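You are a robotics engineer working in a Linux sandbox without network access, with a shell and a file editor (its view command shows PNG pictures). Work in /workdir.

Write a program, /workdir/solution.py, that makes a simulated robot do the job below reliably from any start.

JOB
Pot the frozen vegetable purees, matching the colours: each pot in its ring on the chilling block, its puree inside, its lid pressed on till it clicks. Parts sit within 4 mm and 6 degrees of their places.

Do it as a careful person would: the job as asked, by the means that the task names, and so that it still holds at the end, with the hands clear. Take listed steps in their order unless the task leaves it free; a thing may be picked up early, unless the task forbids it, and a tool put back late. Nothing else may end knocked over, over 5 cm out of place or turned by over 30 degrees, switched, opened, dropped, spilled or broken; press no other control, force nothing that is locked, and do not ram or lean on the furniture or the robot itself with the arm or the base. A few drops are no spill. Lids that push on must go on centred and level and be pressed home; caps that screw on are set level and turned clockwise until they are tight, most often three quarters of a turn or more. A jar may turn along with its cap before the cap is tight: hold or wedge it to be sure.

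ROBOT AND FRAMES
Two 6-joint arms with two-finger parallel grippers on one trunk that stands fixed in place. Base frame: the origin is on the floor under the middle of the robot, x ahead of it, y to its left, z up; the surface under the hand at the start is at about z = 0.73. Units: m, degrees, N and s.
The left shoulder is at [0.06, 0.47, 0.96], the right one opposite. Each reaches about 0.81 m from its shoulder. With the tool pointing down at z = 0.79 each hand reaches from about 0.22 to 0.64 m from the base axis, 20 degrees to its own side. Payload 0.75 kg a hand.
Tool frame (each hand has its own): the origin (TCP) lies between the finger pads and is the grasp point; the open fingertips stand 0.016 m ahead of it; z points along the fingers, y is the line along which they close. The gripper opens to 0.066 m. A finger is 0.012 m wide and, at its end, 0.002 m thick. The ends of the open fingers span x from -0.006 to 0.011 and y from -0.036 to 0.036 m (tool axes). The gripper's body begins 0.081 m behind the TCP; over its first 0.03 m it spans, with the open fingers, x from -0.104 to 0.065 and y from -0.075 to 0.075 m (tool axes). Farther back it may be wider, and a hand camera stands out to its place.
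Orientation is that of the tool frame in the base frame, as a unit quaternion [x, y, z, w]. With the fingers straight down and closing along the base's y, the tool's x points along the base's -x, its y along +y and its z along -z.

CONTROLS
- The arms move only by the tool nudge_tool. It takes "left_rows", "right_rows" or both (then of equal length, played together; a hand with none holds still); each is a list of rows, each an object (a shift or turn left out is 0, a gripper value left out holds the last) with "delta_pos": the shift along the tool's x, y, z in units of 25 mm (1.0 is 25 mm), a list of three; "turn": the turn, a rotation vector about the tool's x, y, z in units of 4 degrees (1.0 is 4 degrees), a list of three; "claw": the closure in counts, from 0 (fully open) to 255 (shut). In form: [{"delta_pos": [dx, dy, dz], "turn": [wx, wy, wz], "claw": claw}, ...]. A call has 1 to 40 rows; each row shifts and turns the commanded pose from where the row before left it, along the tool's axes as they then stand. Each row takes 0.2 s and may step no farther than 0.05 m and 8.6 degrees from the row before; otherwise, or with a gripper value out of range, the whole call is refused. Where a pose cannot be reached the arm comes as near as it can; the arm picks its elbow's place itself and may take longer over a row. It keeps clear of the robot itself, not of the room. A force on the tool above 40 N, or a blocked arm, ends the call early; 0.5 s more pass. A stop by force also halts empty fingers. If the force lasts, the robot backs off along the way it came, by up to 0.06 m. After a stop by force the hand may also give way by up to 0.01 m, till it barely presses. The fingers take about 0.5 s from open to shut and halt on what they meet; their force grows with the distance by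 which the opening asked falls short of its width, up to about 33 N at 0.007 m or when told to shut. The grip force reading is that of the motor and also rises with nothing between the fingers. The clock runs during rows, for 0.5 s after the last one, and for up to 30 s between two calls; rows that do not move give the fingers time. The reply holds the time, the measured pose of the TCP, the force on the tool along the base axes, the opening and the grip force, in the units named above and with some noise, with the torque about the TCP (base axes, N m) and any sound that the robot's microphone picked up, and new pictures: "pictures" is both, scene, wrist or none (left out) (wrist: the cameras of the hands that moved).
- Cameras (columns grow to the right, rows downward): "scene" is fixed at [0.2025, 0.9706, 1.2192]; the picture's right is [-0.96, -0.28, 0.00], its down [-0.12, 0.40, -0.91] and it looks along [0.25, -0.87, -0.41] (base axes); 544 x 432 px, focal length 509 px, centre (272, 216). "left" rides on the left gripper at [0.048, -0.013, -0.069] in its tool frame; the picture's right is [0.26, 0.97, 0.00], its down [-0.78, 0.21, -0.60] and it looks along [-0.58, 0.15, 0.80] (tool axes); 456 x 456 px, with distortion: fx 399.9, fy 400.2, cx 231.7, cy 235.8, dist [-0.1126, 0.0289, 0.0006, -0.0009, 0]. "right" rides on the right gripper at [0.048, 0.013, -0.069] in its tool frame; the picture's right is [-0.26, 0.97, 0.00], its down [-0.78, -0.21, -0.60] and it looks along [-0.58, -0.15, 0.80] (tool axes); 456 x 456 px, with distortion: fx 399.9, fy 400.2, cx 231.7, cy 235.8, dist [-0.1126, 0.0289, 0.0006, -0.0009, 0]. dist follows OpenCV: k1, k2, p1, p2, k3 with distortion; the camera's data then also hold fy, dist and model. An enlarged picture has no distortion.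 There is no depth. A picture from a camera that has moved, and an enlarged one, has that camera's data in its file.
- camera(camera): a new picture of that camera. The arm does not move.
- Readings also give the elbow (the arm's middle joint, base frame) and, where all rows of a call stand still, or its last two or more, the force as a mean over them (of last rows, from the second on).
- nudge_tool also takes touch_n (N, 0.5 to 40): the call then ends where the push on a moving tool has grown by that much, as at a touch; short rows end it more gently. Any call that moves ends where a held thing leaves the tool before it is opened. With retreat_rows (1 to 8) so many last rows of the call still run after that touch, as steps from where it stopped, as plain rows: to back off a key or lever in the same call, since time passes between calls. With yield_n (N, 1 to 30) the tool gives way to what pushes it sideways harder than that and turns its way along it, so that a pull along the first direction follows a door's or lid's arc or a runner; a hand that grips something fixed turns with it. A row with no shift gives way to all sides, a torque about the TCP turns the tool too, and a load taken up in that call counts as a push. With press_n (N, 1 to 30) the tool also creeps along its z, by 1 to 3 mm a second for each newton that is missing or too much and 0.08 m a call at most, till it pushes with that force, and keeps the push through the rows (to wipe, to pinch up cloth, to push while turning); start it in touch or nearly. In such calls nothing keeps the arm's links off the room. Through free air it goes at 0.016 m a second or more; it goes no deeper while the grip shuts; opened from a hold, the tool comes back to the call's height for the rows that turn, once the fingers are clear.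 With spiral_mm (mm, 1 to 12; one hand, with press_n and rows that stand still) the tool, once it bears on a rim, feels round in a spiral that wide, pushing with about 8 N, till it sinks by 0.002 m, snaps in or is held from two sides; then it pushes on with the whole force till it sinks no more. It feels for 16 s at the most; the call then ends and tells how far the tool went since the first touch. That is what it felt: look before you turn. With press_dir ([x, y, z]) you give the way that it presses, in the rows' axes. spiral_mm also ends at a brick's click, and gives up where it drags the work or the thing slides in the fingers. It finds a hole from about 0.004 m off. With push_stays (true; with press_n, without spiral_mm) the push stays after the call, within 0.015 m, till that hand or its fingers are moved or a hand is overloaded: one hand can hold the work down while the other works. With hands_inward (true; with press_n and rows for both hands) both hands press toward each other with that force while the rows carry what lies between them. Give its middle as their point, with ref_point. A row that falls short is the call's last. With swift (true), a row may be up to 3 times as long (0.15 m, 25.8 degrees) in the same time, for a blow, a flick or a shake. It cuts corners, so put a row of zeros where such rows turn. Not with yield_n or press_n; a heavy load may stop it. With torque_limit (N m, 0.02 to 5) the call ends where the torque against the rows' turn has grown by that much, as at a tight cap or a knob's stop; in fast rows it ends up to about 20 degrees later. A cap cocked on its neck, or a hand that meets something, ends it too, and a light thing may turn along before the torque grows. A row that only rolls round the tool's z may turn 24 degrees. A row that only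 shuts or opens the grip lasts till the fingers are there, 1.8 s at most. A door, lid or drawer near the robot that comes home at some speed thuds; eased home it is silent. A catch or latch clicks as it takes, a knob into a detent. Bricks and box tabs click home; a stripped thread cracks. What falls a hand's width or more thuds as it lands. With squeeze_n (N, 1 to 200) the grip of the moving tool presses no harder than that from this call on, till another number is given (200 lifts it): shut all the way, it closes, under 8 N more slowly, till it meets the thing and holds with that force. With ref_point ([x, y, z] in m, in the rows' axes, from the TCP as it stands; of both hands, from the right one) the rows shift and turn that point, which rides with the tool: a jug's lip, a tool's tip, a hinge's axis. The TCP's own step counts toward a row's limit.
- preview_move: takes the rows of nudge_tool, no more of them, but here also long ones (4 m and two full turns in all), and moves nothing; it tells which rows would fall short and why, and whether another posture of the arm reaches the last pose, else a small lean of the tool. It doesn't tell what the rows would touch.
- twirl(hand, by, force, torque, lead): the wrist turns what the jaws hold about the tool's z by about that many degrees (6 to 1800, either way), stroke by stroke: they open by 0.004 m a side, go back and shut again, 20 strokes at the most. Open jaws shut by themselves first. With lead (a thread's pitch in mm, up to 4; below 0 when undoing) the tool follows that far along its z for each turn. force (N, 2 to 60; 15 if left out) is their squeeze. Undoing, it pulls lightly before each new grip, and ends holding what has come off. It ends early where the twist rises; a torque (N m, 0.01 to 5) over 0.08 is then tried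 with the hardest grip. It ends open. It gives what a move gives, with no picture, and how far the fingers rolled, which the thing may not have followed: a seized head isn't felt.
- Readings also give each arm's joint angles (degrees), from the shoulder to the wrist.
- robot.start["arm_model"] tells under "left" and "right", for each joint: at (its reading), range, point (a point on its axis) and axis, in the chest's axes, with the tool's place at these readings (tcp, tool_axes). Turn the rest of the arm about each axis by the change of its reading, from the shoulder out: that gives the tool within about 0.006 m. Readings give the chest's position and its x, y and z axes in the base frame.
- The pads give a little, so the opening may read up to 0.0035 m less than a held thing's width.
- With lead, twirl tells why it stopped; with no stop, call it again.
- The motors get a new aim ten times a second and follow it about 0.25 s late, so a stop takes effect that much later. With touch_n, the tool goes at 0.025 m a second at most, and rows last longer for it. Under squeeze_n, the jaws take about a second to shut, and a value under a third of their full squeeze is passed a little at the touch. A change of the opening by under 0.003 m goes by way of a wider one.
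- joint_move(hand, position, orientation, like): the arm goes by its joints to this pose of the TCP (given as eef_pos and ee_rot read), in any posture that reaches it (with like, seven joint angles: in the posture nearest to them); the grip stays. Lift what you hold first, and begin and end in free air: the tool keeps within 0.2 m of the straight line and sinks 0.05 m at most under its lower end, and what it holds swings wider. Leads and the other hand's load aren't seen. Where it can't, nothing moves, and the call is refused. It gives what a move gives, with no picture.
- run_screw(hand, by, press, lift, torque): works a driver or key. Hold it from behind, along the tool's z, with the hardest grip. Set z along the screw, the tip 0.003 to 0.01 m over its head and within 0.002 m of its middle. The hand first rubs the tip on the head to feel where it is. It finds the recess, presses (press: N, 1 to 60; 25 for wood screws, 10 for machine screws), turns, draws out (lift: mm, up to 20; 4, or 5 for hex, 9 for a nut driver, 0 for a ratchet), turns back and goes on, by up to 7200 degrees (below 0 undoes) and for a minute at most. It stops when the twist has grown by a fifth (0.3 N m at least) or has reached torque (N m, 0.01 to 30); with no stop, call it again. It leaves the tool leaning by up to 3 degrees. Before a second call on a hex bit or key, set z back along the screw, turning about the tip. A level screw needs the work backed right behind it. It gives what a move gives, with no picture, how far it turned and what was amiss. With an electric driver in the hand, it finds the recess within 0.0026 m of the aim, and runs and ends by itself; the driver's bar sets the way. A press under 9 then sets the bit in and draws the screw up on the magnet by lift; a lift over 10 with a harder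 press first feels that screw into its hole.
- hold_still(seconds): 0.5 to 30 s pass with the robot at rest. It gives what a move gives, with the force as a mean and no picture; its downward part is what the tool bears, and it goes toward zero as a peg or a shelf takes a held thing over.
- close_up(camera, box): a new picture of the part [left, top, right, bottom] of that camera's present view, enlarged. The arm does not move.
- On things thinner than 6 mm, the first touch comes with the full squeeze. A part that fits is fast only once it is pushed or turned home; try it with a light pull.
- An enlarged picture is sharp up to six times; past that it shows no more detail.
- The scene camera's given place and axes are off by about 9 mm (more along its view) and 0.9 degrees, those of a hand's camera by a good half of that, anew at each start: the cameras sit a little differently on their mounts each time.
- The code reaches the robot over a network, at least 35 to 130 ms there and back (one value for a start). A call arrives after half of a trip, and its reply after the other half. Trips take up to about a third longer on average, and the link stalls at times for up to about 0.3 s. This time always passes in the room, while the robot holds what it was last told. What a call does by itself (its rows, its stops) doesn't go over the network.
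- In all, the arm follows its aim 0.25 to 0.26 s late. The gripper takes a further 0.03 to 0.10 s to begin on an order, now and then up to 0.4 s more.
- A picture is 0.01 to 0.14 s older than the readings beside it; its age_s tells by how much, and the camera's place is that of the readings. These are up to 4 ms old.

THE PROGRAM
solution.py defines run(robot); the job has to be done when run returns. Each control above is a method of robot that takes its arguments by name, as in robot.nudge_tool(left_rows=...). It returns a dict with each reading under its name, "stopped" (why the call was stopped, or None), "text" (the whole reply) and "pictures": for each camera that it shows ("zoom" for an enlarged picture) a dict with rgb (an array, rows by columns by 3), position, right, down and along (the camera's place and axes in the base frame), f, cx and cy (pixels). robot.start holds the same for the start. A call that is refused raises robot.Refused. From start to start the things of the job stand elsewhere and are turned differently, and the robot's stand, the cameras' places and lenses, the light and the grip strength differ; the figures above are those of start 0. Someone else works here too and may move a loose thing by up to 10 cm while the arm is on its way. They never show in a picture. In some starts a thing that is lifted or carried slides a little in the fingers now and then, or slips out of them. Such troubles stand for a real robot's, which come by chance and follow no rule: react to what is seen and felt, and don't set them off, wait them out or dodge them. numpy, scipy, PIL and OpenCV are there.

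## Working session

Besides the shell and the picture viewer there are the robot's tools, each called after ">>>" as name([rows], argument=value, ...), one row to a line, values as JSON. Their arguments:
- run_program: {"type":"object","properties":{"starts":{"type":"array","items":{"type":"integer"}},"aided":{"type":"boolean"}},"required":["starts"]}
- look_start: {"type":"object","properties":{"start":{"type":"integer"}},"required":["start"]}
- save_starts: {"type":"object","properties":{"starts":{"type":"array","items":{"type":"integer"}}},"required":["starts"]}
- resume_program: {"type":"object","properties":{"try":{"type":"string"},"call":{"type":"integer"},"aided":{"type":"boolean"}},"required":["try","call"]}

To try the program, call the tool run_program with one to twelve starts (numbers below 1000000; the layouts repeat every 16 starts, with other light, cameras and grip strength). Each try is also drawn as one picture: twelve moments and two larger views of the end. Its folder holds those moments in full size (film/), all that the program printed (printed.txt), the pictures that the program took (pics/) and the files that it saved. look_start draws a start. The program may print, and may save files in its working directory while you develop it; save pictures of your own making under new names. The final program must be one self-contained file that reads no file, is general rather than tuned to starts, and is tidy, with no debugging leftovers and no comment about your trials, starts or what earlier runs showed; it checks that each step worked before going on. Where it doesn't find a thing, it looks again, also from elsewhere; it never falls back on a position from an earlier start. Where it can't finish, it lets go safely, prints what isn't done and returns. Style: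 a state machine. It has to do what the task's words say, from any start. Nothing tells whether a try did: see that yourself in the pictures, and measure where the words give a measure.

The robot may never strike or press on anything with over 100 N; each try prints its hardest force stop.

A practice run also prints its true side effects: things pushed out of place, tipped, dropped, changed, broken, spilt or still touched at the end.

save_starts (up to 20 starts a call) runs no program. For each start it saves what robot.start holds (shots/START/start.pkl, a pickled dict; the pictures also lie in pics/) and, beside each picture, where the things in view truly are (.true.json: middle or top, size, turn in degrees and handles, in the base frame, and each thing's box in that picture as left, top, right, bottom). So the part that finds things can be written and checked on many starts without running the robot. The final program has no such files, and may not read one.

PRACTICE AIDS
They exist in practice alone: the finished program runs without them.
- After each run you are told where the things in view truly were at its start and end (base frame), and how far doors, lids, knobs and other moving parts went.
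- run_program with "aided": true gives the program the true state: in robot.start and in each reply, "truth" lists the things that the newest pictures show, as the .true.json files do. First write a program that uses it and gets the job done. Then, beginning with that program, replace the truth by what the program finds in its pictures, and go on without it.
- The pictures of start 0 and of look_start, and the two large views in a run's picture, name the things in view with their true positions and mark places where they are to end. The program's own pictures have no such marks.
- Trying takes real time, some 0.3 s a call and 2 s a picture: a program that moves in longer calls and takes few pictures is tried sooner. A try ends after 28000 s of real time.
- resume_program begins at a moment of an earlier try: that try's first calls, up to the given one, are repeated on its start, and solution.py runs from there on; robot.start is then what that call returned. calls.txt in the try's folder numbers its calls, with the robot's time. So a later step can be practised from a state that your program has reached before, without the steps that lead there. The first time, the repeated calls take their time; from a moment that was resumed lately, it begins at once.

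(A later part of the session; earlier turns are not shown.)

```bash
cd /workdir && cat src/g_job.py
```

```text
# ---------------------------------------------------------------- the job

class State(Enum):
    SURVEY = auto()
    CHOOSE = auto()
    SEARCH = auto()
    APPROACH = auto()
    GRASP = auto()
    CARRY = auto()
    AIM = auto()
    INSERT = auto()
    PRESS = auto()
    SET_ASIDE = auto()
    VERIFY = auto()
    RECOVER = auto()
    FIND_BLOCK = auto()
    INSPECT = auto()
    DONE = auto()


class OutOfSight(Trouble):
    """No hand can take its camera to a place."""


# Places of the hand for looking over the table: distance from the shoulder and outward bearing in degrees.
SURVEY_STATIONS = ((0.34, 12), (0.58, 7), (0.62, -3), (0.62, -18), (0.62, -38), (0.62, -62), (0.34, -20))
SEARCH_PLACES = [np.array([x, y, BOARD_Z]) for x in (0.27, 0.43, 0.59, 0.74) for y in np.arange(-0.54, 0.55, 0.18)
                 if card_distance(np.array([x, y, TABLE_Z])) > 0]
CARRY_Z = 0.812    # of a carried part's underside
PUREE_DROP_Z = 0.771  # of a puree's underside when it is let go, with the fingertips well over the pot's rim
LOOK_Z = 0.96      # of the camera for a close look
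MOST_SETBACKS = 12  # for any one part
SNAGS_PER_HOLD = 2  # after more, the part is set aside and grasped anew


class Job:
    """The state machine. Each state's method does one step, checks it, and returns the next state."""

    def __init__(self, robot):
        self.robot = robot
        self.calibration = Calibration()
        self.bench = Bench(self.calibration)
        self.hands = [Hand(robot, side, self.calibration) for side in SHOULDERS]
        self.hand = None    # the one at work; the other is parked
        self.shape, self.colour = None, None  # of the part in work
        self.move = None
        self.origin = None  # the part in work as it stood
        self.held = None    # the same in tool axes, while the hand holds it
        self.snags = 0      # setbacks since it was taken
        self.block_misses = 0
        self.setbacks = Counter()
        self.blocked = {}    # name: how many parts were seated when no hand could take it
        self.shunned = defaultdict(list)  # name: poses of the hand at which something went wrong

    @property
    def name(self):
        return name_of(self.shape, self.colour) if self.shape else "survey"

    def run(self):
        state = State.SURVEY
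        while state is not State.DONE and sum(self.setbacks.values()) < 8 * MOST_SETBACKS:
            try:
                state = getattr(self, state.name.lower())()
            except (Trouble, self.robot.Refused) as trouble:
                print(f"{self.name}, {state.name.lower()}: {trouble}")
                self.setbacks[self.name] += 1
                state = State.RECOVER
        self.finish()

    # ---- helpers

    @property
    def seat(self):
        """The part in work as deep in its seat as the hand takes it."""
        return self.bench.goal(self.shape, self.colour, PUREE_DROP_Z if self.shape is PUREE else self.shape.seat_z)

    @property
    def hold(self):
        """The hold that the hand is posed by. A part that has turned in the fingers is set aside as it hangs."""
        return self.held if self.move.to_seat else replace(self.held, axis=self.move.hold.axis)

    def planner(self):
        return Planner(self.bench, (self.name, name_of(POT, self.colour)), self.shunned[self.name])

    @staticmethod
    def station(hand, distance, azimuth, z=1.06):
        angle = azimuth * DEG * hand.outward
        position = SHOULDERS[hand.side] * [1, 1, 0] + [distance * np.cos(angle), distance * np.sin(angle), z]
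        return position, leaning(angle + 20 * DEG * hand.outward, 34 * DEG)

    def use(self, hand):
        """Parks the other hand, if that one was at work."""
        if self.hand not in (None, hand):
            self.hand.travel(self.station(self.hand, *SURVEY_STATIONS[0]))
        self.hand = hand

    def observe(self, target, eye_z=LOOK_Z, hands=None, near=None, unlike=()):
        """Takes the handiest camera over a place and returns its view."""
        planner = Planner(self.bench, shunned=[*self.shunned[self.name], *unlike])
        options = [(*planner.viewpoint(hand, target, eye_z, near), hand) for hand in hands or self.hands]
        cost, pose, hand = min(options, key=lambda option: option[0] + 3 * (option[2] is not self.hand))
        if cost == np.inf:
            raise OutOfSight("no hand can look there")
        self.use(hand)
        hand.travel(pose, None if self.held else FULL_OPENING)
        return hand.look()

    def check_block(self, view, hidden=()):
        self.block_misses = 0 if self.bench.track_block(view, hidden) else self.block_misses + 1
        if self.block_misses:
            raise Trouble("the block is not where it was")

    def check_hold(self):
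        """Measures how the part sits in the fingers; returns the view."""
        if not self.hand.grips(self.shape):
            raise Trouble("the part has left the fingers")
        view = self.hand.look()
        margin = None if self.shape is PUREE else 8  # a held puree does not show how it leans
        sighting = find_part(view, self.held.moved(view.pose), 0.015, margin, least=0.45)
        if sighting is None:
            raise Trouble("the part does not show between the fingers")
        hold = sighting.part.relative_to(view.pose)
        note("  hold", (hold.middle - self.held.middle) * 1000, angle_between(hold.axis, self.held.axis) / DEG, sighting.quality)
        self.held = hold
        return view

    def take_aim(self):
        """Measures the hold and, over the block, the block's place, in one picture."""
        view = self.check_hold()
        if self.move.to_seat:
            self.check_block(view, [self.held.moved(view.pose)])

    def pose_over_goal(self, foot_z):
        """The hand's pose that has the held part level over its goal, with its underside at this height."""
        goal = self.seat if self.move.to_seat else self.move.goal
        if self.move.to_seat:
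            return hand_pose(self.hold, self.bench.goal(self.shape, self.colour, foot_z), self.move.heading)
        return raised(hand_pose(self.hold, goal, self.move.heading), foot_z - goal.foot[2])

    def lower_to(self, foot_z):
        """Lowers the held part over its goal; returns how far above that height it stays."""
        short = self.hand.lower(self.pose_over_goal(foot_z), self.held.foot)
        note("lower", self.hand.miss(self.pose_over_goal(foot_z), self.held.foot) * 1000, self.hand.reply[f"{self.hand.side}_force"])
        return short

    def let_go(self):
        """Lowers what the hand holds until it rests on something, and opens the fingers."""
        hand = self.hand
        lowest = raised(hand.pose, TABLE_Z - self.held.moved(hand.pose).foot[2])
        for gap in np.r_[hand.miss(lowest)[2] - 0.01:0:-0.01, 0]:
            if hand.lower(raised(lowest, gap)) > 0.005:
                break
        self.release()

    def release(self):
        self.bench.last_seen[self.name], self.held = self.held.moved(self.hand.pose).middle, None
        self.hand.set_fingers(FULL_OPENING)
        self.hand.glide(raised(self.hand.pose, 0.06))

    # ---- states

    def survey(self):
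        """Looks over the table with each hand, finding its camera's mount, the block and the parts."""
        again = self.setbacks["survey"]
        self.calibration.forget()
        for hand in self.hands:
            hand.jump(self.station(hand, *SURVEY_STATIONS[0]))
        self.hand, shots = None, []
        for hand in self.hands:
            self.use(hand)
            pictures = []
            for distance, azimuth in SURVEY_STATIONS:
                hand.travel(self.station(hand, distance - 0.02 * again, azimuth - 5 * again), FULL_OPENING)
                pictures.append(hand.picture())
            hand.mount, support = locate_camera([hand.view(picture) for picture in pictures], hand.given_mount)
            if support < 0.7:
                raise Trouble("the fingers do not show clearly")
            if not any([self.bench.find_block(hand.view(picture), not self.calibration.block.any()) for picture in pictures]):
                raise Trouble("the block does not show")
            for eye_z, turn in ((1.04, 15), (0.97, 70), (0.92, 25)):
                middle = on_block(self.calibration.block, np.zeros(3))
                near = inverse(hand.side, (middle, leaning(bearing(hand.side, middle) + turn * DEG * hand.outward, 0.7)))
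                hand.travel(Planner(self.bench).viewpoint(hand, middle, eye_z, near)[1])
                pictures.append(hand.picture())
                if not self.bench.find_block(hand.view(pictures[-1]), anew=False):
                    self.check_block(hand.view(pictures[-1]))
            shots += [(hand, picture) for picture in pictures]
        views = [hand.view(picture) for hand, picture in shots]
        self.bench.read_rings(views)
        self.bench.update(views)
        note("survey", self.calibration.block, len(self.bench.loose))
        return State.CHOOSE

    def choose(self):
        """Picks the next part in the card's order: the pots, then the purees, then the lids."""
        for (stage, self.shape), self.colour in product(enumerate(SHAPES), COLOURS):
            ready = stage == 0 or name_of(SHAPES[stage - 1], self.colour) in self.bench.seated
            waits = self.blocked.get(self.name) == len(self.bench.seated) or self.setbacks[self.name] >= MOST_SETBACKS
            if ready and not waits and self.name not in self.bench.seated:
                return State.APPROACH if self.name in self.bench.loose else State.SEARCH
        return State.INSPECT

    def search(self):
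        """Looks for a missing part, first from two sides where it was last seen, then all over the table."""
        last = self.bench.last_seen.get(self.name)
        height = 1.05 - 0.03 * (self.setbacks[self.name] % 3)
        looks = [] if last is None else [(np.r_[last[:2], BOARD_Z], eye_z) for eye_z in (height, LOOK_Z)]
        places = list(SEARCH_PLACES)
        while places:
            anchor = self.hand.pose[0] if not looks else looks[-1][0] if last is None else (looks[-1][0] + 2 * last) / 3
            looks.append((places.pop(int(np.argmin([flat_distance(place, anchor) for place in places]))), height))
        taken = []
        for place, eye_z in looks:
            with suppress(OutOfSight):
                if self.name in self.bench.update([self.observe(place, eye_z, unlike=taken[-1:])]):
                    return State.CHOOSE
                taken.append(self.hand.pose)
        self.setbacks[self.name] += MOST_SETBACKS // 2
        raise Trouble("it is nowhere to be seen")

    def approach(self):
        """Looks closely at the part and its neighbours, and plans its move by what shows."""
        part = self.bench.loose[self.name]
        idea = self.planner().sketch(self.hands, part, self.seat)
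        if idea.cost < np.inf:
            view = self.observe(part.face, hands=[idea.hand], near=idea.hand.joints_for(hand_pose(idea.hold, part, idea.heading)))
        else:
            view = self.observe(part.face)
        if self.name not in self.bench.update([view]) and not self.bench.refind(view, part, 0.015):
            del self.bench.loose[self.name]
            raise Trouble("it is not where it was")
        self.origin, planner = self.bench.loose[self.name], self.planner()
        self.move = planner.plan(self.hand, self.hands, self.origin, self.seat)
        if self.move.cost < np.inf:
            note("plan", self.name, self.origin.middle, (self.origin.middle - part.middle) * 1000, "tilt", self.origin.tilt / DEG, self.hand.side, self.move.cost,
                 "lean", angle_between(self.move.hold.axis, -UP) / DEG, self.move.heading / DEG, self.move.to_seat or self.move.goal.middle)
            return State.GRASP
        if planner.sketch([hand for hand in self.hands if hand is not self.hand], self.origin, self.seat).cost < np.inf:
            raise Trouble("this hand cannot take it")
        self.blocked[self.name] = len(self.bench.seated)
        note("!!! blocked", self.name, self.origin.middle, self.origin.axis)
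        return State.CHOOSE

    def grasp(self):
        """Finds the part once more from just above, takes it and lifts it."""
        hand, move, shape = self.hand, self.move, self.shape
        hand.travel(raised(hand_pose(move.hold, self.origin, move.heading), 0.06, self.origin.axis))
        sighting = find_part(hand.look(), self.origin, 0.012)
        if sighting is None:
            raise Trouble("it does not show under the hand")
        note("  hover", (sighting.part.middle - self.origin.middle) * 1000, sighting.quality)
        self.origin = sighting.part
        pose = hand_pose(move.hold, self.origin, move.heading)
        hand.line_up(raised(pose, shape.height - shape.grip_height + 0.008, self.origin.axis), 0.002)
        if hand.lower(pose) > 0.004:
            raise Trouble("the fingers met something on the way down")
        note("  down", hand.miss(pose) * 1000, hand.joints / DEG)
        hold = self.origin.relative_to(hand.pose)
        hand.set_fingers(0.0)
        if not hand.grips(shape):
            raise Trouble("the fingers did not close on it")
        self.held, self.snags = replace(hold, middle=hold.middle * [1, 0, 1], axis=unit(hold.axis * [1, 0, 1])), 0
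        del self.bench.loose[self.name]
        hand.glide(raised(pose, max(CARRY_Z - self.origin.foot[2], 0.03)))
        self.check_hold()
        return State.CARRY

    def carry(self):
        if self.move.to_seat:
            self.move.goal = self.seat
        cost, self.move.heading = self.planner().best_heading(self.hand, self.hold, self.move.goal)
        if cost == np.inf:
            self.snags = max(self.snags, SNAGS_PER_HOLD)
            raise Trouble("it cannot be set down as it is held")
        self.hand.travel(self.pose_over_goal(CARRY_Z))
        return State.AIM

    def aim(self):
        """Lines the part up just over its goal, by fresh pictures."""
        to_seat = self.move.to_seat
        entry_z = self.shape.entry_z if to_seat else self.move.goal.foot[2]
        self.calibration.loosen_block()
        self.take_aim()
        self.hand.glide(self.pose_over_goal(entry_z + 0.012))
        self.take_aim()
        self.hand.line_up(self.pose_over_goal(entry_z + 0.004), 0.0012 if to_seat else 0.003, self.held.foot)
        note("lined", self.hand.miss(self.pose_over_goal(entry_z + 0.004), self.held.foot) * 1000, self.hand.joints / DEG)
        return State.SET_ASIDE if not to_seat else State.PRESS if self.shape is LID else State.INSERT

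    def insert(self):
        """Lowers a pot into its ring, or a puree into its pot's mouth, and lets go."""
        shape, hand = self.shape, self.hand
        release_z = shape.seat_z
        if shape is PUREE:
            grip_height = (FINGER_CORNER - self.held.foot) @ self.held.axis
            release_z = PUREE_DROP_Z + np.clip(shape.grip_height - grip_height, -0.002, 0.006)
        stuck = self.lower_to(shape.entry_z - 0.007) > 0.0045 or self.lower_to(release_z) > 0.0045
        if stuck and shape is POT:
            hand.push_in(8)
            stuck = hand.miss(self.pose_over_goal(release_z), self.held.foot)[2] > 0.0045
        if stuck:
            raise Trouble("it does not go down all the way")
        self.release()
        return State.VERIFY

    def press(self):
        """Presses the lid on until it clicks, draws its pot to the middle of the ring, and lets go."""
        hand = self.hand
        for force in (16, 26):
            clicked = hand.push_in(force)
            miss = hand.miss(self.pose_over_goal(LID.seat_z), self.held.foot)
            note("pushed", clicked, miss * 1000, hand.reply[f"{hand.side}_force"])
            if clicked or np.linalg.norm(miss) > 0.005:
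                break
        self.bench.centre_pot(self.colour)
        if not clicked:
            raise Trouble("it did not click")
        self.bench.seat(self.seat)
        with suppress(Trouble):
            self.take_aim()
            for _ in range(4):
                miss = hand.miss(self.pose_over_goal(LID.seat_z), self.held.foot) * [1, 1, 0]
                note("  centre", miss * 1000)
                if np.linalg.norm(miss) < 0.0008:
                    break
                hand.inch(miss)
        self.release()
        return State.CHOOSE

    def set_aside(self):
        if self.lower_to(self.move.goal.foot[2]) > 0.015:
            raise Trouble("it does not go down all the way")
        self.bench.note(self.move.goal)
        self.release()
        return State.CHOOSE

    def look_at_seat(self, shape):
        seat = self.bench.goal(shape, self.colour, shape.seat_z)
        view = self.observe(seat.top)
        self.check_block(view, [seat])
        return view

    def verify(self):
        """Checks by a slanting look, or by two, that the part sits where it belongs."""
        for _ in range(2):
            view = self.look_at_seat(self.shape)
            part = self.bench.confirm(view, self.shape, self.colour)
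            if part is not None:
                self.bench.seat(part)
                return State.CHOOSE
            self.shunned[self.name].append(self.hand.pose)
        self.bench.refind(view, self.bench.goal(self.shape, self.colour, self.shape.entry_z - 0.005), 0.03)
        raise Trouble("it does not sit in its place")

    def recover(self):
        """Gets the hand out of the work and decides how to go on."""
        if self.shape is None:
            return State.SURVEY if self.setbacks["survey"] < 5 else State.DONE
        hand, self.snags = self.hand, self.snags + 1
        self.shunned[self.name].append(hand.pose)
        if self.held is not None and not hand.grips(self.shape):
            self.held, self.bench.last_seen[self.name] = None, hand.pose[0]
        if self.held is not None and self.snags > 2 * SNAGS_PER_HOLD + 1:
            self.let_go()
        hand.glide(raised(hand.pose, max(0.86 - hand.pose[0][2], 0.01)), opening=None if self.held else FULL_OPENING)
        hand.jump(raised(hand.pose, 0.01))
        if self.block_misses > 1:
            return State.FIND_BLOCK
        if self.held is None:
            return State.CHOOSE
        if self.snags > SNAGS_PER_HOLD:
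            self.move.to_seat = False
            self.move.goal = self.planner().spot_for(hand, self.hold, self.hands, self.seat) or self.origin
        return State.CARRY

    def find_block(self):
        """Looks for the block from high above, first where it stood and then around that place."""
        middle = on_block(self.calibration.block, np.zeros(3))
        for place in middle + np.vstack([np.zeros(3), circle(0.07, count=5)]):
            with suppress(OutOfSight):
                if self.bench.find_block(self.observe(place, 1.08, [self.hand]), anew=True, least=0.4):
                    self.block_misses = 0
                    return State.CARRY if self.held else State.CHOOSE
        raise Trouble("the block does not show")

    def inspect(self):
        """Looks once more at each lid, and strikes off any that three looks do not show in its place."""
        self.shape, view = LID, None
        for self.colour in COLOURS:
            looks = 0
            while self.name in self.bench.seated and not (view and self.bench.confirm(view, LID, self.colour)):
                if looks == 3:
                    del self.bench.seated[self.name]
                    self.setbacks[self.name] = MOST_SETBACKS
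                    break
                view, looks = self.look_at_seat(LID), looks + 1
                self.shunned[self.name].append(self.hand.pose)
        return State.DONE

    def finish(self):
        """Lets go of anything held, parks the hand and tells what is not done."""
        with suppress(Trouble, self.robot.Refused):
            if self.held:
                self.let_go()
        with suppress(Trouble, self.robot.Refused):
            self.use(None)
        undone = [name_of(shape, colour) for shape, colour in product(SHAPES, COLOURS)
                  if name_of(shape, colour) not in self.bench.seated]
        print("Not done: " + ", ".join(undone) if undone else "All six pots are filled and their lids have clicked.")


def run(robot):
    Job(robot).run()
```

```bash
cd /workdir && cat src/b_view.py src/c_scene.py
```

```text
# ---------------------------------------------------------------- pictures

class Lens:
    """Turns one camera's pictures into pinhole pictures."""
    MARGIN = 20

    def __init__(self, picture):
        height, width = picture["rgb"].shape[:2]
        given = np.array([[picture["f"], 0, picture["cx"]], [0, picture.get("fy", picture["f"]), picture["cy"]], [0, 0, 1]])
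        self.matrix = given + [[0, 0, self.MARGIN], [0, 0, self.MARGIN], [0, 0, 0]]
        size = (width + 2 * self.MARGIN, height + 2 * self.MARGIN)
        distortion = np.array(picture.get("dist", np.zeros(5)), float)
        self.maps = cv2.initUndistortRectifyMap(given, distortion, None, self.matrix, size, cv2.CV_32FC1)
        u, v = self.maps
        self.valid = ((u > 2) & (u < width - 3) & (v > 2) & (v < height - 3)).astype(np.uint8)

    def straighten(self, rgb):
        return cv2.remap(np.asarray(rgb, np.float32), *self.maps, cv2.INTER_LINEAR, borderMode=cv2.BORDER_REPLICATE)

    def pixels(self, points):
        """Pixels of points given in camera axes."""
        depth = np.maximum(points[..., 2:], 0.002)
        return points[..., :2] / depth * np.diag(self.matrix)[:2] + self.matrix[:2, 2]


def sample(image, pixels, interpolation=cv2.INTER_LINEAR):
    grid = np.asarray(pixels, np.float32)
    if grid.ndim == 2:
        return sample(image, grid[:, None], interpolation)[:, 0]
    return cv2.remap(image, grid, None, interpolation, borderMode=cv2.BORDER_CONSTANT)


def opponent(rgb):
    """Brightness and two colour differences, the latter stressed since shadows hardly change them."""
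    return cv2.transform(rgb, np.array([[0.33, 0.34, 0.33], [1.0, -1.0, 0.0], [0.5, 0.5, -1.0]], np.float32))


def finger_points(points, opening):
    """Points of one finger, for both fingers."""
    shifted = points + [0, opening / 2, 0]
    return shifted, shifted * [1, -1, 1]


class View:
    """A hand camera's picture, where it was taken from, and which of its pixels nothing hides."""

    def __init__(self, rgb, lens, mount, side, reading, pose, opening):
        self.lens, self.mount, self.side, self.reading, self.opening = lens, mount, side, reading, opening
        self.rgb = cv2.GaussianBlur(lens.straighten(rgb), (0, 0), 0.7)
        self.channels = opponent(self.rgb)
        self.set_pose(pose)
        self.clear = lens.valid.copy()
        for finger in finger_points(np.vstack([FINGER_EDGE, FINGER_ROOT]), opening):
            self.hide(finger @ pose[1].T + pose[0])
        steps = np.linalg.norm(self.channels[::3, 1:] - self.channels[::3, :-1], axis=2)
        self.grain = max(float(np.median(steps[self.clear[::3, 1:] > 0])), 0.5)

    def set_pose(self, pose):
        self.pose = pose
        self.eye, self.axes = pose[0] + pose[1] @ self.mount[0], pose[1] @ self.mount[1]

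    def pixels(self, points):
        return self.lens.pixels((points - self.eye) @ self.axes)

    def hide(self, points, margin=3):
        """Marks the convex body with these corners as being in the way."""
        ahead = points[(points - self.eye) @ self.axes[:, 2] > 0.002]
        if len(ahead) >= 3:
            hull = cv2.convexHull(np.clip(self.pixels(ahead), -2e4, 2e4).round().astype(np.int32))
            cv2.fillConvexPoly(self.clear, hull, 0)
            cv2.polylines(self.clear, [hull], True, 0, 2 * margin)

    def without(self, bodies):
        """A copy in which these convex bodies are hidden as well."""
        other = copy(self)
        other.clear = self.clear.copy()
        for points in bodies:
            other.hide(points)
        return other

    def shows(self, pixels):
        return sample(self.clear, pixels, cv2.INTER_NEAREST) > 0

    def colours(self, points):
        pixels = self.pixels(points)
        return sample(self.rgb, pixels)[self.shows(pixels)]

    def edges(self, pixels, normals, reach):
        """Offset along each normal of the clearest edge within `reach` pixels, and its strength in grains."""
        offsets = np.arange(-reach - 1.0, reach + 1.01, 0.5)
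        along = normals[:, ::-1] * [1, -1]
        line = pixels[:, None] + offsets[None, :, None] * normals[:, None]
        profile = sum(sample(self.channels, line + shift * along[:, None]) for shift in (-1.5, 0, 1.5)) / 3
        slope = np.linalg.norm(profile[:, 2:] - profile[:, :-2], axis=2)
        inner = slope[:, 1:-1]
        peaks = (inner >= slope[:, :-2]) & (inner > slope[:, 2:]) & self.shows(line[:, 2:-2])
        best = np.argmax(peaks * inner / (1 + (offsets[2:-2] / reach) ** 2), axis=1)
        rows = np.arange(len(best))
        before, top, after = slope[rows, best], slope[rows, best + 1], slope[rows, best + 2]
        found = offsets[best + 2] + 0.25 * (before - after) / np.minimum(before - 2 * top + after, -1e-6)
        return np.clip(found, -reach, reach), peaks[rows, best] * top / self.grain


CHANCE = 0.35  # how much an arbitrary point seems to lie on an edge


@dataclass
class Fit:
    values: np.ndarray
    spread: np.ndarray
    support: dict   # per curve: the share of its visible points that lie on an edge
    seen: dict      # per curve: the share of its points that are visible
    evidence: float  # how many more points lie on clear edges than chance would have it


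def fit_edges(views, curves, placement, prior, spread, reaches, start=None):
    """Adjusts parameters until a body's curves lie on picture edges.

    `placement(view, values)` gives the body's (rotation, shift) into camera axes, and
    `curves(view, rotation, shift)` its visible curves by name, each as (points, tangents) in body axes.
    """
    values = np.array(prior if start is None else start, float)
    stiffness = np.linalg.inv(spread)
    steps = np.eye(len(values)) * 1e-5
    information, support, seen, evidence = stiffness, {}, {}, 0.0

    def pixels_at(view, trial, points):
        turn, shift = placement(view, trial)
        return view.lens.pixels(points @ turn.T + shift)

    for reach in reaches:
        rows, gaps, weights, tally = [], [], [], {}
        for view in views:
            named = curves(view, *placement(view, values))
            names = np.concatenate([[name] * len(points) for name, (points, _) in named.items()])
            points, tangents = (np.vstack(part) for part in zip(*named.values()))
            pixels = pixels_at(view, values, points)
            visible = view.shows(pixels)
            on_edge = np.zeros(len(points), bool)
            if visible.any():
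                points, tangents, pixels = points[visible], tangents[visible], pixels[visible]
                normals = unit(pixels_at(view, values, points + 1e-5 * tangents) - pixels + 1e-12)[:, ::-1] * [1, -1]
                gap, strength = view.edges(pixels, normals, reach)
                rows.append(np.column_stack([((pixels_at(view, values + step, points) - pixels) * normals).sum(1) / 1e-5
                                             for step in steps]))
                gaps.append(gap)
                weights.append(strength ** 2 / (strength ** 2 + 4.0))
                on_edge[visible] = (strength > 1.5) & (np.abs(gap) < reach / 2)
            for name in named:
                mine = names == name
                tally[name] = tally.get(name, 0) + np.array([mine.sum(), visible[mine].sum(), on_edge[mine].sum()])
        support = {name: hits / max(shown, 1) for name, (_, shown, hits) in tally.items()}
        seen = {name: shown / max(total, 1) for name, (total, shown, _) in tally.items()}
        if not rows:
            break
        slope, gap, weight = np.vstack(rows), np.concatenate(gaps), np.concatenate(weights)
        evidence = float(np.sum(weight / (1 + (2 * gap / reach) ** 4) - CHANCE))
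        change = np.zeros(len(values))
        for width in (0.5, 0.3, 0.2):
            trust = weight / (1 + ((gap - slope @ change) / max(width * reach, 0.5)) ** 2)
            information = stiffness + slope.T @ (slope * trust[:, None])
            change = np.linalg.solve(information, slope.T @ (trust * gap) + stiffness @ (prior - values))
        values = values + change
    return Fit(values, np.linalg.inv(information), support, seen, evidence)


def polyline(corners, spacing):
    """Points and tangents along straight pieces, sparing the corners."""
    points, tangents = [], []
    for a, b in zip(corners[:-1], corners[1:]):
        count = int(np.linalg.norm(b - a) / spacing)
        points.append(a + np.outer((np.arange(count) + 0.5) / max(count, 1), b - a))
        tangents.append(np.tile(unit(b - a), (count, 1)))
    return np.vstack(points), np.vstack(tangents)


@cache
def round_curve(radius, height, spacing=0.002):
    points = circle(radius, height, round(2 * np.pi * radius / spacing))
    return points, np.cross(UP, points) / radius


def locate_camera(views, given):
    """The camera's true mount, from the outline of the fingers in pictures taken at one opening."""
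    fingers = [polyline(edge, 0.0012) for edge in finger_points(FINGER_EDGE, views[0].opening)]
    points, tangents = (np.vstack(part) for part in zip(*fingers))
    lens = views[0].lens
    bare = [copy(view) for view in views]
    for view in bare:
        view.clear = lens.valid
    pixels = lens.pixels((points - given[0]) @ given[1])
    outward = unit(lens.pixels((points + 1e-5 * tangents - given[0]) @ given[1]) - pixels)[:, ::-1] * [1, -1]
    outward[len(points) // 2:] *= -1
    outward *= -np.sign(outward[len(points) // 2 - 1, 0])
    light = cv2.GaussianBlur(np.log(np.mean([view.rgb.max(2) for view in views], axis=0) + 15), (0, 0), 2)
    across, deep = np.arange(-0.016, 0.0161, 0.001), np.arange(-0.030, 0.0301, 0.002)
    best = (-np.inf, None)
    for depth in deep:
        shifts = np.array(list(product(across, across, [depth])))
        trial = lens.pixels(((points - given[0]) @ given[1])[None] - shifts[:, None])
        outside, inside = trial + 4 * outward, trial - 4 * outward
        shown = sample(lens.valid, outside, cv2.INTER_NEAREST) * sample(lens.valid, inside, cv2.INTER_NEAREST)
        score = (np.clip(sample(light, outside) - sample(light, inside), -0.6, 0.6) * shown).sum(1)
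        if score.max() > best[0]:
            best = score.max(), given[1] @ shifts[score.argmax()]

    def placement(_, values):
        axes = rotation(values[3:]) @ given[1]
        return axes.T, -axes.T @ (given[0] + values[:3])

    fit = fit_edges(bare, lambda *_: {"fingers": (points, tangents)}, placement, np.zeros(6),
                    np.diag([0.01 ** 2] * 3 + [(0.3 * DEG) ** 2] * 3), (8, 5, 3, 2, 2), np.r_[best[1], 0, 0, 0])
    return (given[0] + fit.values[:3], rotation(fit.values[3:]) @ given[1]), fit.support["fingers"]


# ---------------------------------------------------------------- the parts

@dataclass(eq=False)
class Part:
    shape: Shape
    middle: np.ndarray
    axis: np.ndarray = field(default_factory=UP.copy)
    colour: str = ""

    @property
    def name(self):
        return f"{self.colour} {self.shape.name}"

    @property
    def foot(self):
        return self.middle - self.axis * self.shape.height / 2

    @property
    def top(self):
        return self.middle + self.axis * self.shape.height / 2

    @property
    def tilt(self):
        return angle_between(self.axis, UP)

    @property
    def face(self):
        """The middle of its upper end or, the more it lies on its side, its own middle."""
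        return self.middle + self.axis * self.axis[2] * self.shape.height / 2

    def tipped(self, axis):
        """The part with another axis and its face where it is."""
        return replace(self, axis=axis, middle=self.face - axis * axis[2] * self.shape.height / 2)

    def settled(self):
        """The part standing level, unless it leans as much as a board's edge would make it."""
        level = UP * np.sign(self.axis[2])
        least = 0.75 * np.arcsin((BOARD_Z - TABLE_Z) / (2 * self.shape.radius))
        return self.tipped(level) if angle_between(self.axis, level) < least else self

    def points(self, local):
        return local @ swing(UP, self.axis).T + self.foot

    def body(self, margin=0.0):
        radius = self.shape.radius + margin
        return self.points(np.vstack([circle(radius, -margin, 24), circle(radius, self.shape.height + margin, 24)]))

    def moved(self, pose):
        """The part as a frame with this pose carries it."""
        return replace(self, middle=pose[0] + pose[1] @ self.middle, axis=pose[1] @ self.axis)

    def relative_to(self, pose):
        return self.moved((-pose[1].T @ pose[0], pose[1].T))


def joined(pieces):
    return tuple(np.vstack(part) for part in zip(*pieces))


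def shape_curves(shape, eye):
    """A shape's outline, its marks and the edges of its cavity, as seen from a place in its own frame."""
    distance, azimuth = np.hypot(eye[0], eye[1]), np.arctan2(eye[1], eye[0])
    corners = np.array([(0.0, 0.0), *shape.profile, (0.0, shape.profile[-1][1])])
    normals = np.diff(corners, axis=0)[:, ::-1] * [1, -1]

    def facing(points, radius):
        """Which of the shape's surfaces face the eye, at the azimuth of each point."""
        out = points[:, :2] @ eye[:2] / radius
        return (out[:, None] - corners[:-1, 0]) * normals[:, 0] + (eye[2] - corners[:-1, 1]) * normals[:, 1] > 0

    def arc(radius, height, keep):
        points, tangents = round_curve(radius, height)
        kept = keep(points)
        return points[kept], tangents[kept]

    pieces = [arc(radius, height, lambda points: np.diff(facing(points, radius))[:, k])
              for k, (radius, height) in enumerate(shape.profile)]
    if distance > shape.radius:
        low, high = (f(height for radius, height in shape.profile if radius == shape.radius) for f in (min, max))
        steepness = distance / np.linalg.norm(eye)
        for sign in (1, -1):
            side = about_z(azimuth + sign * np.arccos(shape.radius / distance))[:, 0] * shape.radius
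            pieces.append(polyline([side + UP * low, side + UP * high], 0.002 / steepness))
    curves = {"outline": joined(pieces)}
    if shape.marks and eye[2] > shape.height + 0.2 * distance:
        curves["mark"] = joined(round_curve(*mark, 0.002 * len(shape.marks)) for mark in shape.marks)
        if shape is PUREE:  # the edge of its top stands out only against its near side
            curves["mark"] = arc(*shape.marks[0], lambda points: points[:, :2] @ eye[:2] > shape.radius ** 2)
    if shape.cavity:
        radius, mouth, floor = shape.cavity
        if (eye[2] - mouth) * np.sign(mouth - floor) > 0.2 * distance:
            share = (mouth - floor) / (eye[2] - floor)
            curves["mark"] = round_curve(radius, mouth)
            curves["floor"] = arc(radius, floor, lambda points: np.linalg.norm(
                (points + share * (eye - points))[:, :2], axis=1) < radius - 0.0015)
    return {name: curve for name, curve in curves.items() if len(curve[0]) > 12}


@dataclass
class Sighting:
    part: Part
    fit: Fit
    costs: np.ndarray = None  # how badly each of COLOURS suits it

    @property
    def quality(self):
        """How convincingly the shape shows in the picture, from 0 to 1."""
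        support, seen = self.fit.support, self.fit.seen
        return float(np.mean([support[name] for name in support if seen[name] > 0.3] or [0.0])
                     * min(1.0, 0.4 + seen["outline"]))


FINE_REACHES = (0.002, 0.0015, 0.001, 0.001, 0.0007)


def fit_part(view, guess, shift_spread, tilt_spread):
    """The part near `guess` that best explains a picture."""
    frame = swing(UP, guess.axis)

    def part_at(values):
        return frame @ rotation([values[3], values[4], 0.0]), guess.middle + values[:3]

    def placement(_, values):
        turn, middle = part_at(values)
        return view.axes.T @ turn, view.axes.T @ (middle - turn[:, 2] * guess.shape.height / 2 - view.eye)

    scale = view.lens.matrix[0, 0] / np.linalg.norm(guess.face - view.eye)
    spread = np.diag(np.array([shift_spread] * 3 + [tilt_spread] * 2) ** 2)
    fit = fit_edges([view], lambda _, turn, shift: shape_curves(guess.shape, -turn.T @ shift), placement,
                    np.zeros(5), spread, [max(2, round(reach * scale)) for reach in FINE_REACHES])
    turn, middle = part_at(fit.values)
    return Sighting(replace(guess, middle=middle, axis=turn[:, 2]), fit)


def tint(colours):
    """Hue in degrees and saturation of the more vivid of these pixels; glare and shade count little."""
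    chroma = colours.max(1) - colours.min(1)
    vividness = chroma / (colours.max(1) + 25)
    mean = colours[vividness >= np.quantile(vividness, 0.6)].mean(0)
    hue, saturation, _ = cv2.cvtColor(mean.astype(np.float32)[None, None], cv2.COLOR_RGB2HSV)[0, 0]
    return float(hue), float(saturation)


def colour_costs(colours):
    """How badly each of COLOURS suits these pixels."""
    hue, saturation = tint(colours)
    costs = []
    for colour in COLOURS:
        if colour == "white":
            warmth = np.cos((hue - 40) * DEG) > 0.7
            costs.append((max(saturation - 0.2 * warmth, 0) / 0.12) ** 2)
        else:
            miss = (hue - HUES[colour] + 180) % 360 - 180
            width, least = (30, 0.3) if colour in ("green", "purple") else (9, 0.55)
            costs.append((miss / width) ** 2 + (max(least - saturation, 0) / 0.15) ** 2)
    return np.minimum(costs, 25)


def skin(view, part):
    """Colours of the pixels that show the part."""
    shape = part.shape
    radii = shape.radius * np.array([0.8, 0.94] if shape is POT else [0.3, 0.6, 0.8, 0.9])
    return view.colours(part.points(np.vstack([circle(radius, shape.height * (1 + part.axis[2]) / 2, 36) for radius in radii])))


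class Plan:
    """A picture redrawn as a level plane seen from above, for finding circles and parts."""
    PIXEL = 0.001

    def __init__(self, view, height, middle=None, reach=None):
        if middle is None:
            drop = view.eye[2] - height
            middle, reach = view.eye + view.axes[:, 2] * drop / max(-view.axes[2, 2], 0.5), min(0.04 + 0.75 * drop, 0.3)
        self.eye, self.height, self.corner = view.eye, height, middle[:2] - reach
        count = int(2 * reach / self.PIXEL)
        pixels = view.pixels(self.places(np.moveaxis(np.indices((count, count)), 0, -1)))
        self.shown = cv2.erode(view.shows(pixels).astype(np.float32), np.ones((5, 5)))
        image = cv2.GaussianBlur(sample(view.channels, pixels), (0, 0), 0.8)
        along_x, along_y = (cv2.Sobel(image, cv2.CV_32F, *order, scale=0.125) for order in ((0, 1), (1, 0)))
        weight = self.shown / ((along_x ** 2 + along_y ** 2).sum(2) + (1.5 * view.grain) ** 2)
        self.field = ((along_x + 1j * along_y) ** 2).sum(2) * weight  # each edge's normal, at twice its angle

    def places(self, cells):
        flat = self.corner + cells * self.PIXEL
        return np.concatenate([flat, np.full(flat.shape[:-1] + (1,), self.height)], axis=-1)

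    def cells(self, points):
        rays = points - self.eye
        return (self.eye[:2] + rays[..., :2] * (self.height - self.eye[2]) / rays[..., 2:] - self.corner) / self.PIXEL

    def circles(self, radius, width=0.001):
        """For each cell, how well edges follow a circle around it, from -1 to 1."""
        half = int((radius + 3 * width) / self.PIXEL)
        x, y = (np.indices((2 * half + 1,) * 2) - half) * self.PIXEL
        ring = np.exp(-0.5 * ((np.hypot(x, y) - radius) / width) ** 2).astype(np.float32)
        ring /= ring.sum()
        double = 2 * np.arctan2(y, x)
        match = sum(cv2.filter2D(part, -1, ring * wave(double).astype(np.float32), borderType=cv2.BORDER_CONSTANT)
                    for part, wave in ((self.field.real, np.cos), (self.field.imag, np.sin)))
        return match / np.maximum(cv2.filter2D(self.shown, -1, ring, borderType=cv2.BORDER_CONSTANT), 0.7)

    def peaks(self, score, least, apart):
        """The places where a score is highest, each with that score, best first."""
        crest = cv2.dilate(score, np.ones((2 * int(apart / self.PIXEL) + 1,) * 2))
        cells = np.argwhere((score >= crest) & (score > least))
        return sorted(zip(self.places(cells), score[tuple(cells.T)]), key=lambda peak: -peak[1])

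    def slide(self, part, within):
        """The part slid to where its curves follow edges best, and how many points' worth of them do."""
        frame = swing(UP, part.axis)
        points, tangents = (piece @ frame.T for piece in joined(shape_curves(part.shape, (self.eye - part.foot) @ frame).values()))
        cells = self.cells(part.foot + points)
        along = unit(self.cells(part.foot + points + 1e-5 * tangents) - cells + 1e-12) @ [1, -1j]
        span = int(within / self.PIXEL)
        shifts = np.argwhere(np.hypot(*np.indices((2 * span + 1,) * 2) - span) <= span) - span
        rows, columns = np.clip(cells.round().astype(int) + shifts[:, None], 0, len(self.field) - 1).transpose(2, 0, 1)
        score = -(self.field[rows, columns] @ along ** 2).real - 0.2 * len(points)
        return score.max(), replace(part, middle=part.middle + np.r_[shifts[score.argmax()] * self.PIXEL, 0])


def tippings(part):
    """The part leaning in every direction, in steps that move its far end by about 5 mm."""
    fan = [circle(np.sin(tilt), np.cos(tilt), int(2 * np.pi * tilt * part.shape.height / 0.005) + 2)
           for tilt in (11 * DEG, 18 * DEG)]
    return [part.tipped(axis) for axis in np.vstack(fan) @ swing(UP, part.axis).T]


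def best_fit(view, starts, tilt_spread):
    return max((fit_part(view, part, 0.006, tilt_spread) for part in starts), key=lambda sighting: sighting.fit.evidence)


def find_part(view, guess, within, margin=None, least=0.5):
    """The best sighting of a part whose face is within some distance of the guess's, if there is a fair one.

    The part keeps the guess's axis, unless a margin is given and another axis wins by that much evidence.
    """
    plan = Plan(view, guess.face[2], guess.face, within + 2.6 * guess.shape.radius)
    best = best_fit(view, [plan.slide(guess, within)[1]], 0.5 * DEG)
    if margin is not None:
        slid = sorted((plan.slide(part, within) for part in tippings(guess)), key=lambda item: -item[0])
        tipped = best_fit(view, [best.part, slid[0][1], slid[1][1]], 6 * DEG)
        if tipped.fit.evidence > best.fit.evidence + margin:
            best = tipped
    return best if best.quality > least else None


def spot_parts(view, ground_z, possible):
    """Everything in a picture that looks like a part standing or leaning at a `possible` place."""
    plan = Plan(view, ground_z + 0.03)
    scales = {shape: (view.eye[2] - plan.height) / (view.eye[2] - ground_z - shape.height) for shape in SHAPES}
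    faces = [peak for shape in SHAPES for peak in plan.peaks(plan.circles(shape.radius * scales[shape], 0.0012), 0.65, 0.015)]
    sightings = []
    for place, _ in sorted(faces, key=lambda peak: -peak[1]):
        guesses = [Part(shape, view.eye + (place - view.eye) / scales[shape] - UP * shape.height / 2, up * UP)
                   for shape, up in ((POT, 1), (PUREE, 1), (LID, 1), (LID, -1))]
        if not possible(guesses[0].middle) or any(flat_distance(s.part.middle, guesses[1].middle) < 0.03 for s in sightings):
            continue
        found = [find_part(view, guess, 0.011, margin=3, least=0.55) for guess in guesses]
        found = [s for s in found if s and s.fit.evidence > 30 and abs(s.part.body()[:, 2].min() - ground_z) < 0.014]
        for sighting in found:
            colours = skin(view, sighting.part)
            if len(colours) > 30:
                sightings.append(replace(sighting, costs=colour_costs(colours)))
    return sightings


def one_each(sightings):
    """Merges the sightings of each thing into the one that shows best, with the colour that all speak for."""
    groups = []
    for sighting in sorted(sightings, key=lambda s: -s.fit.evidence):
        group = next((g for g in groups if flat_distance(g[0].part.middle, sighting.part.middle) < 0.035), None)
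        if group:
            group.append(sighting)
        else:
            groups.append([sighting])
    return [replace(group[0], costs=np.mean([s.costs for s in group if s.part.shape is group[0].part.shape], axis=0))
            for group in groups]


# ---------------------------------------------------------------- the block

def on_block(block, points):
    return points @ about_z(block[2]).T + [block[0], block[1], BLOCK_Z]


def spot_block(view):
    """A rough (x, y, yaw) of the block in this picture, and how well its six rings show."""
    plan = Plan(view, BLOCK_Z)
    rings = cv2.dilate(plan.circles(RING_OUTER, 0.0015) + plan.circles(RING_INNER, 0.0015), np.ones((5, 5)))[::2, ::2]
    padded, count = np.pad(rings, 50), len(rings)
    best = (-np.inf, None)
    for yaw in np.arange(0, 180, 1.5) * DEG:
        cells = 50 + np.round(RING_CENTRES @ about_z(yaw).T / (2 * plan.PIXEL)).astype(int)
        total = sum(padded[i:i + count, j:j + count] for i, j, _ in cells) / 12
        if total.max() > best[0]:
            best = total.max(), np.r_[plan.places(2 * np.array(np.unravel_index(total.argmax(), total.shape)))[:2], yaw]
    return best[1], best[0]


def fit_block(view, expected, spread, reaches, start=None):
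    """Fits the error of the hand's reading and the block's place, as Calibration orders them."""
    rings = [(points + centre, tangents) for centre in RING_CENTRES
             for points, tangents in (round_curve(RING_OUTER, 0.0, 0.0055), round_curve(RING_INNER, 0.0, 0.0055))]
    curves = {"rings": joined(rings)}

    def placement(_, values):
        position, tool = view.reading[0] + values[:3], rotation(values[3:6]) @ view.reading[1]
        eye, axes = position + tool @ view.mount[0], tool @ view.mount[1]
        return axes.T @ about_z(values[8]), axes.T @ (on_block(values[6:], np.zeros(3)) - eye)

    return fit_edges([view], lambda *_: curves, placement, expected, spread, reaches, start)
```

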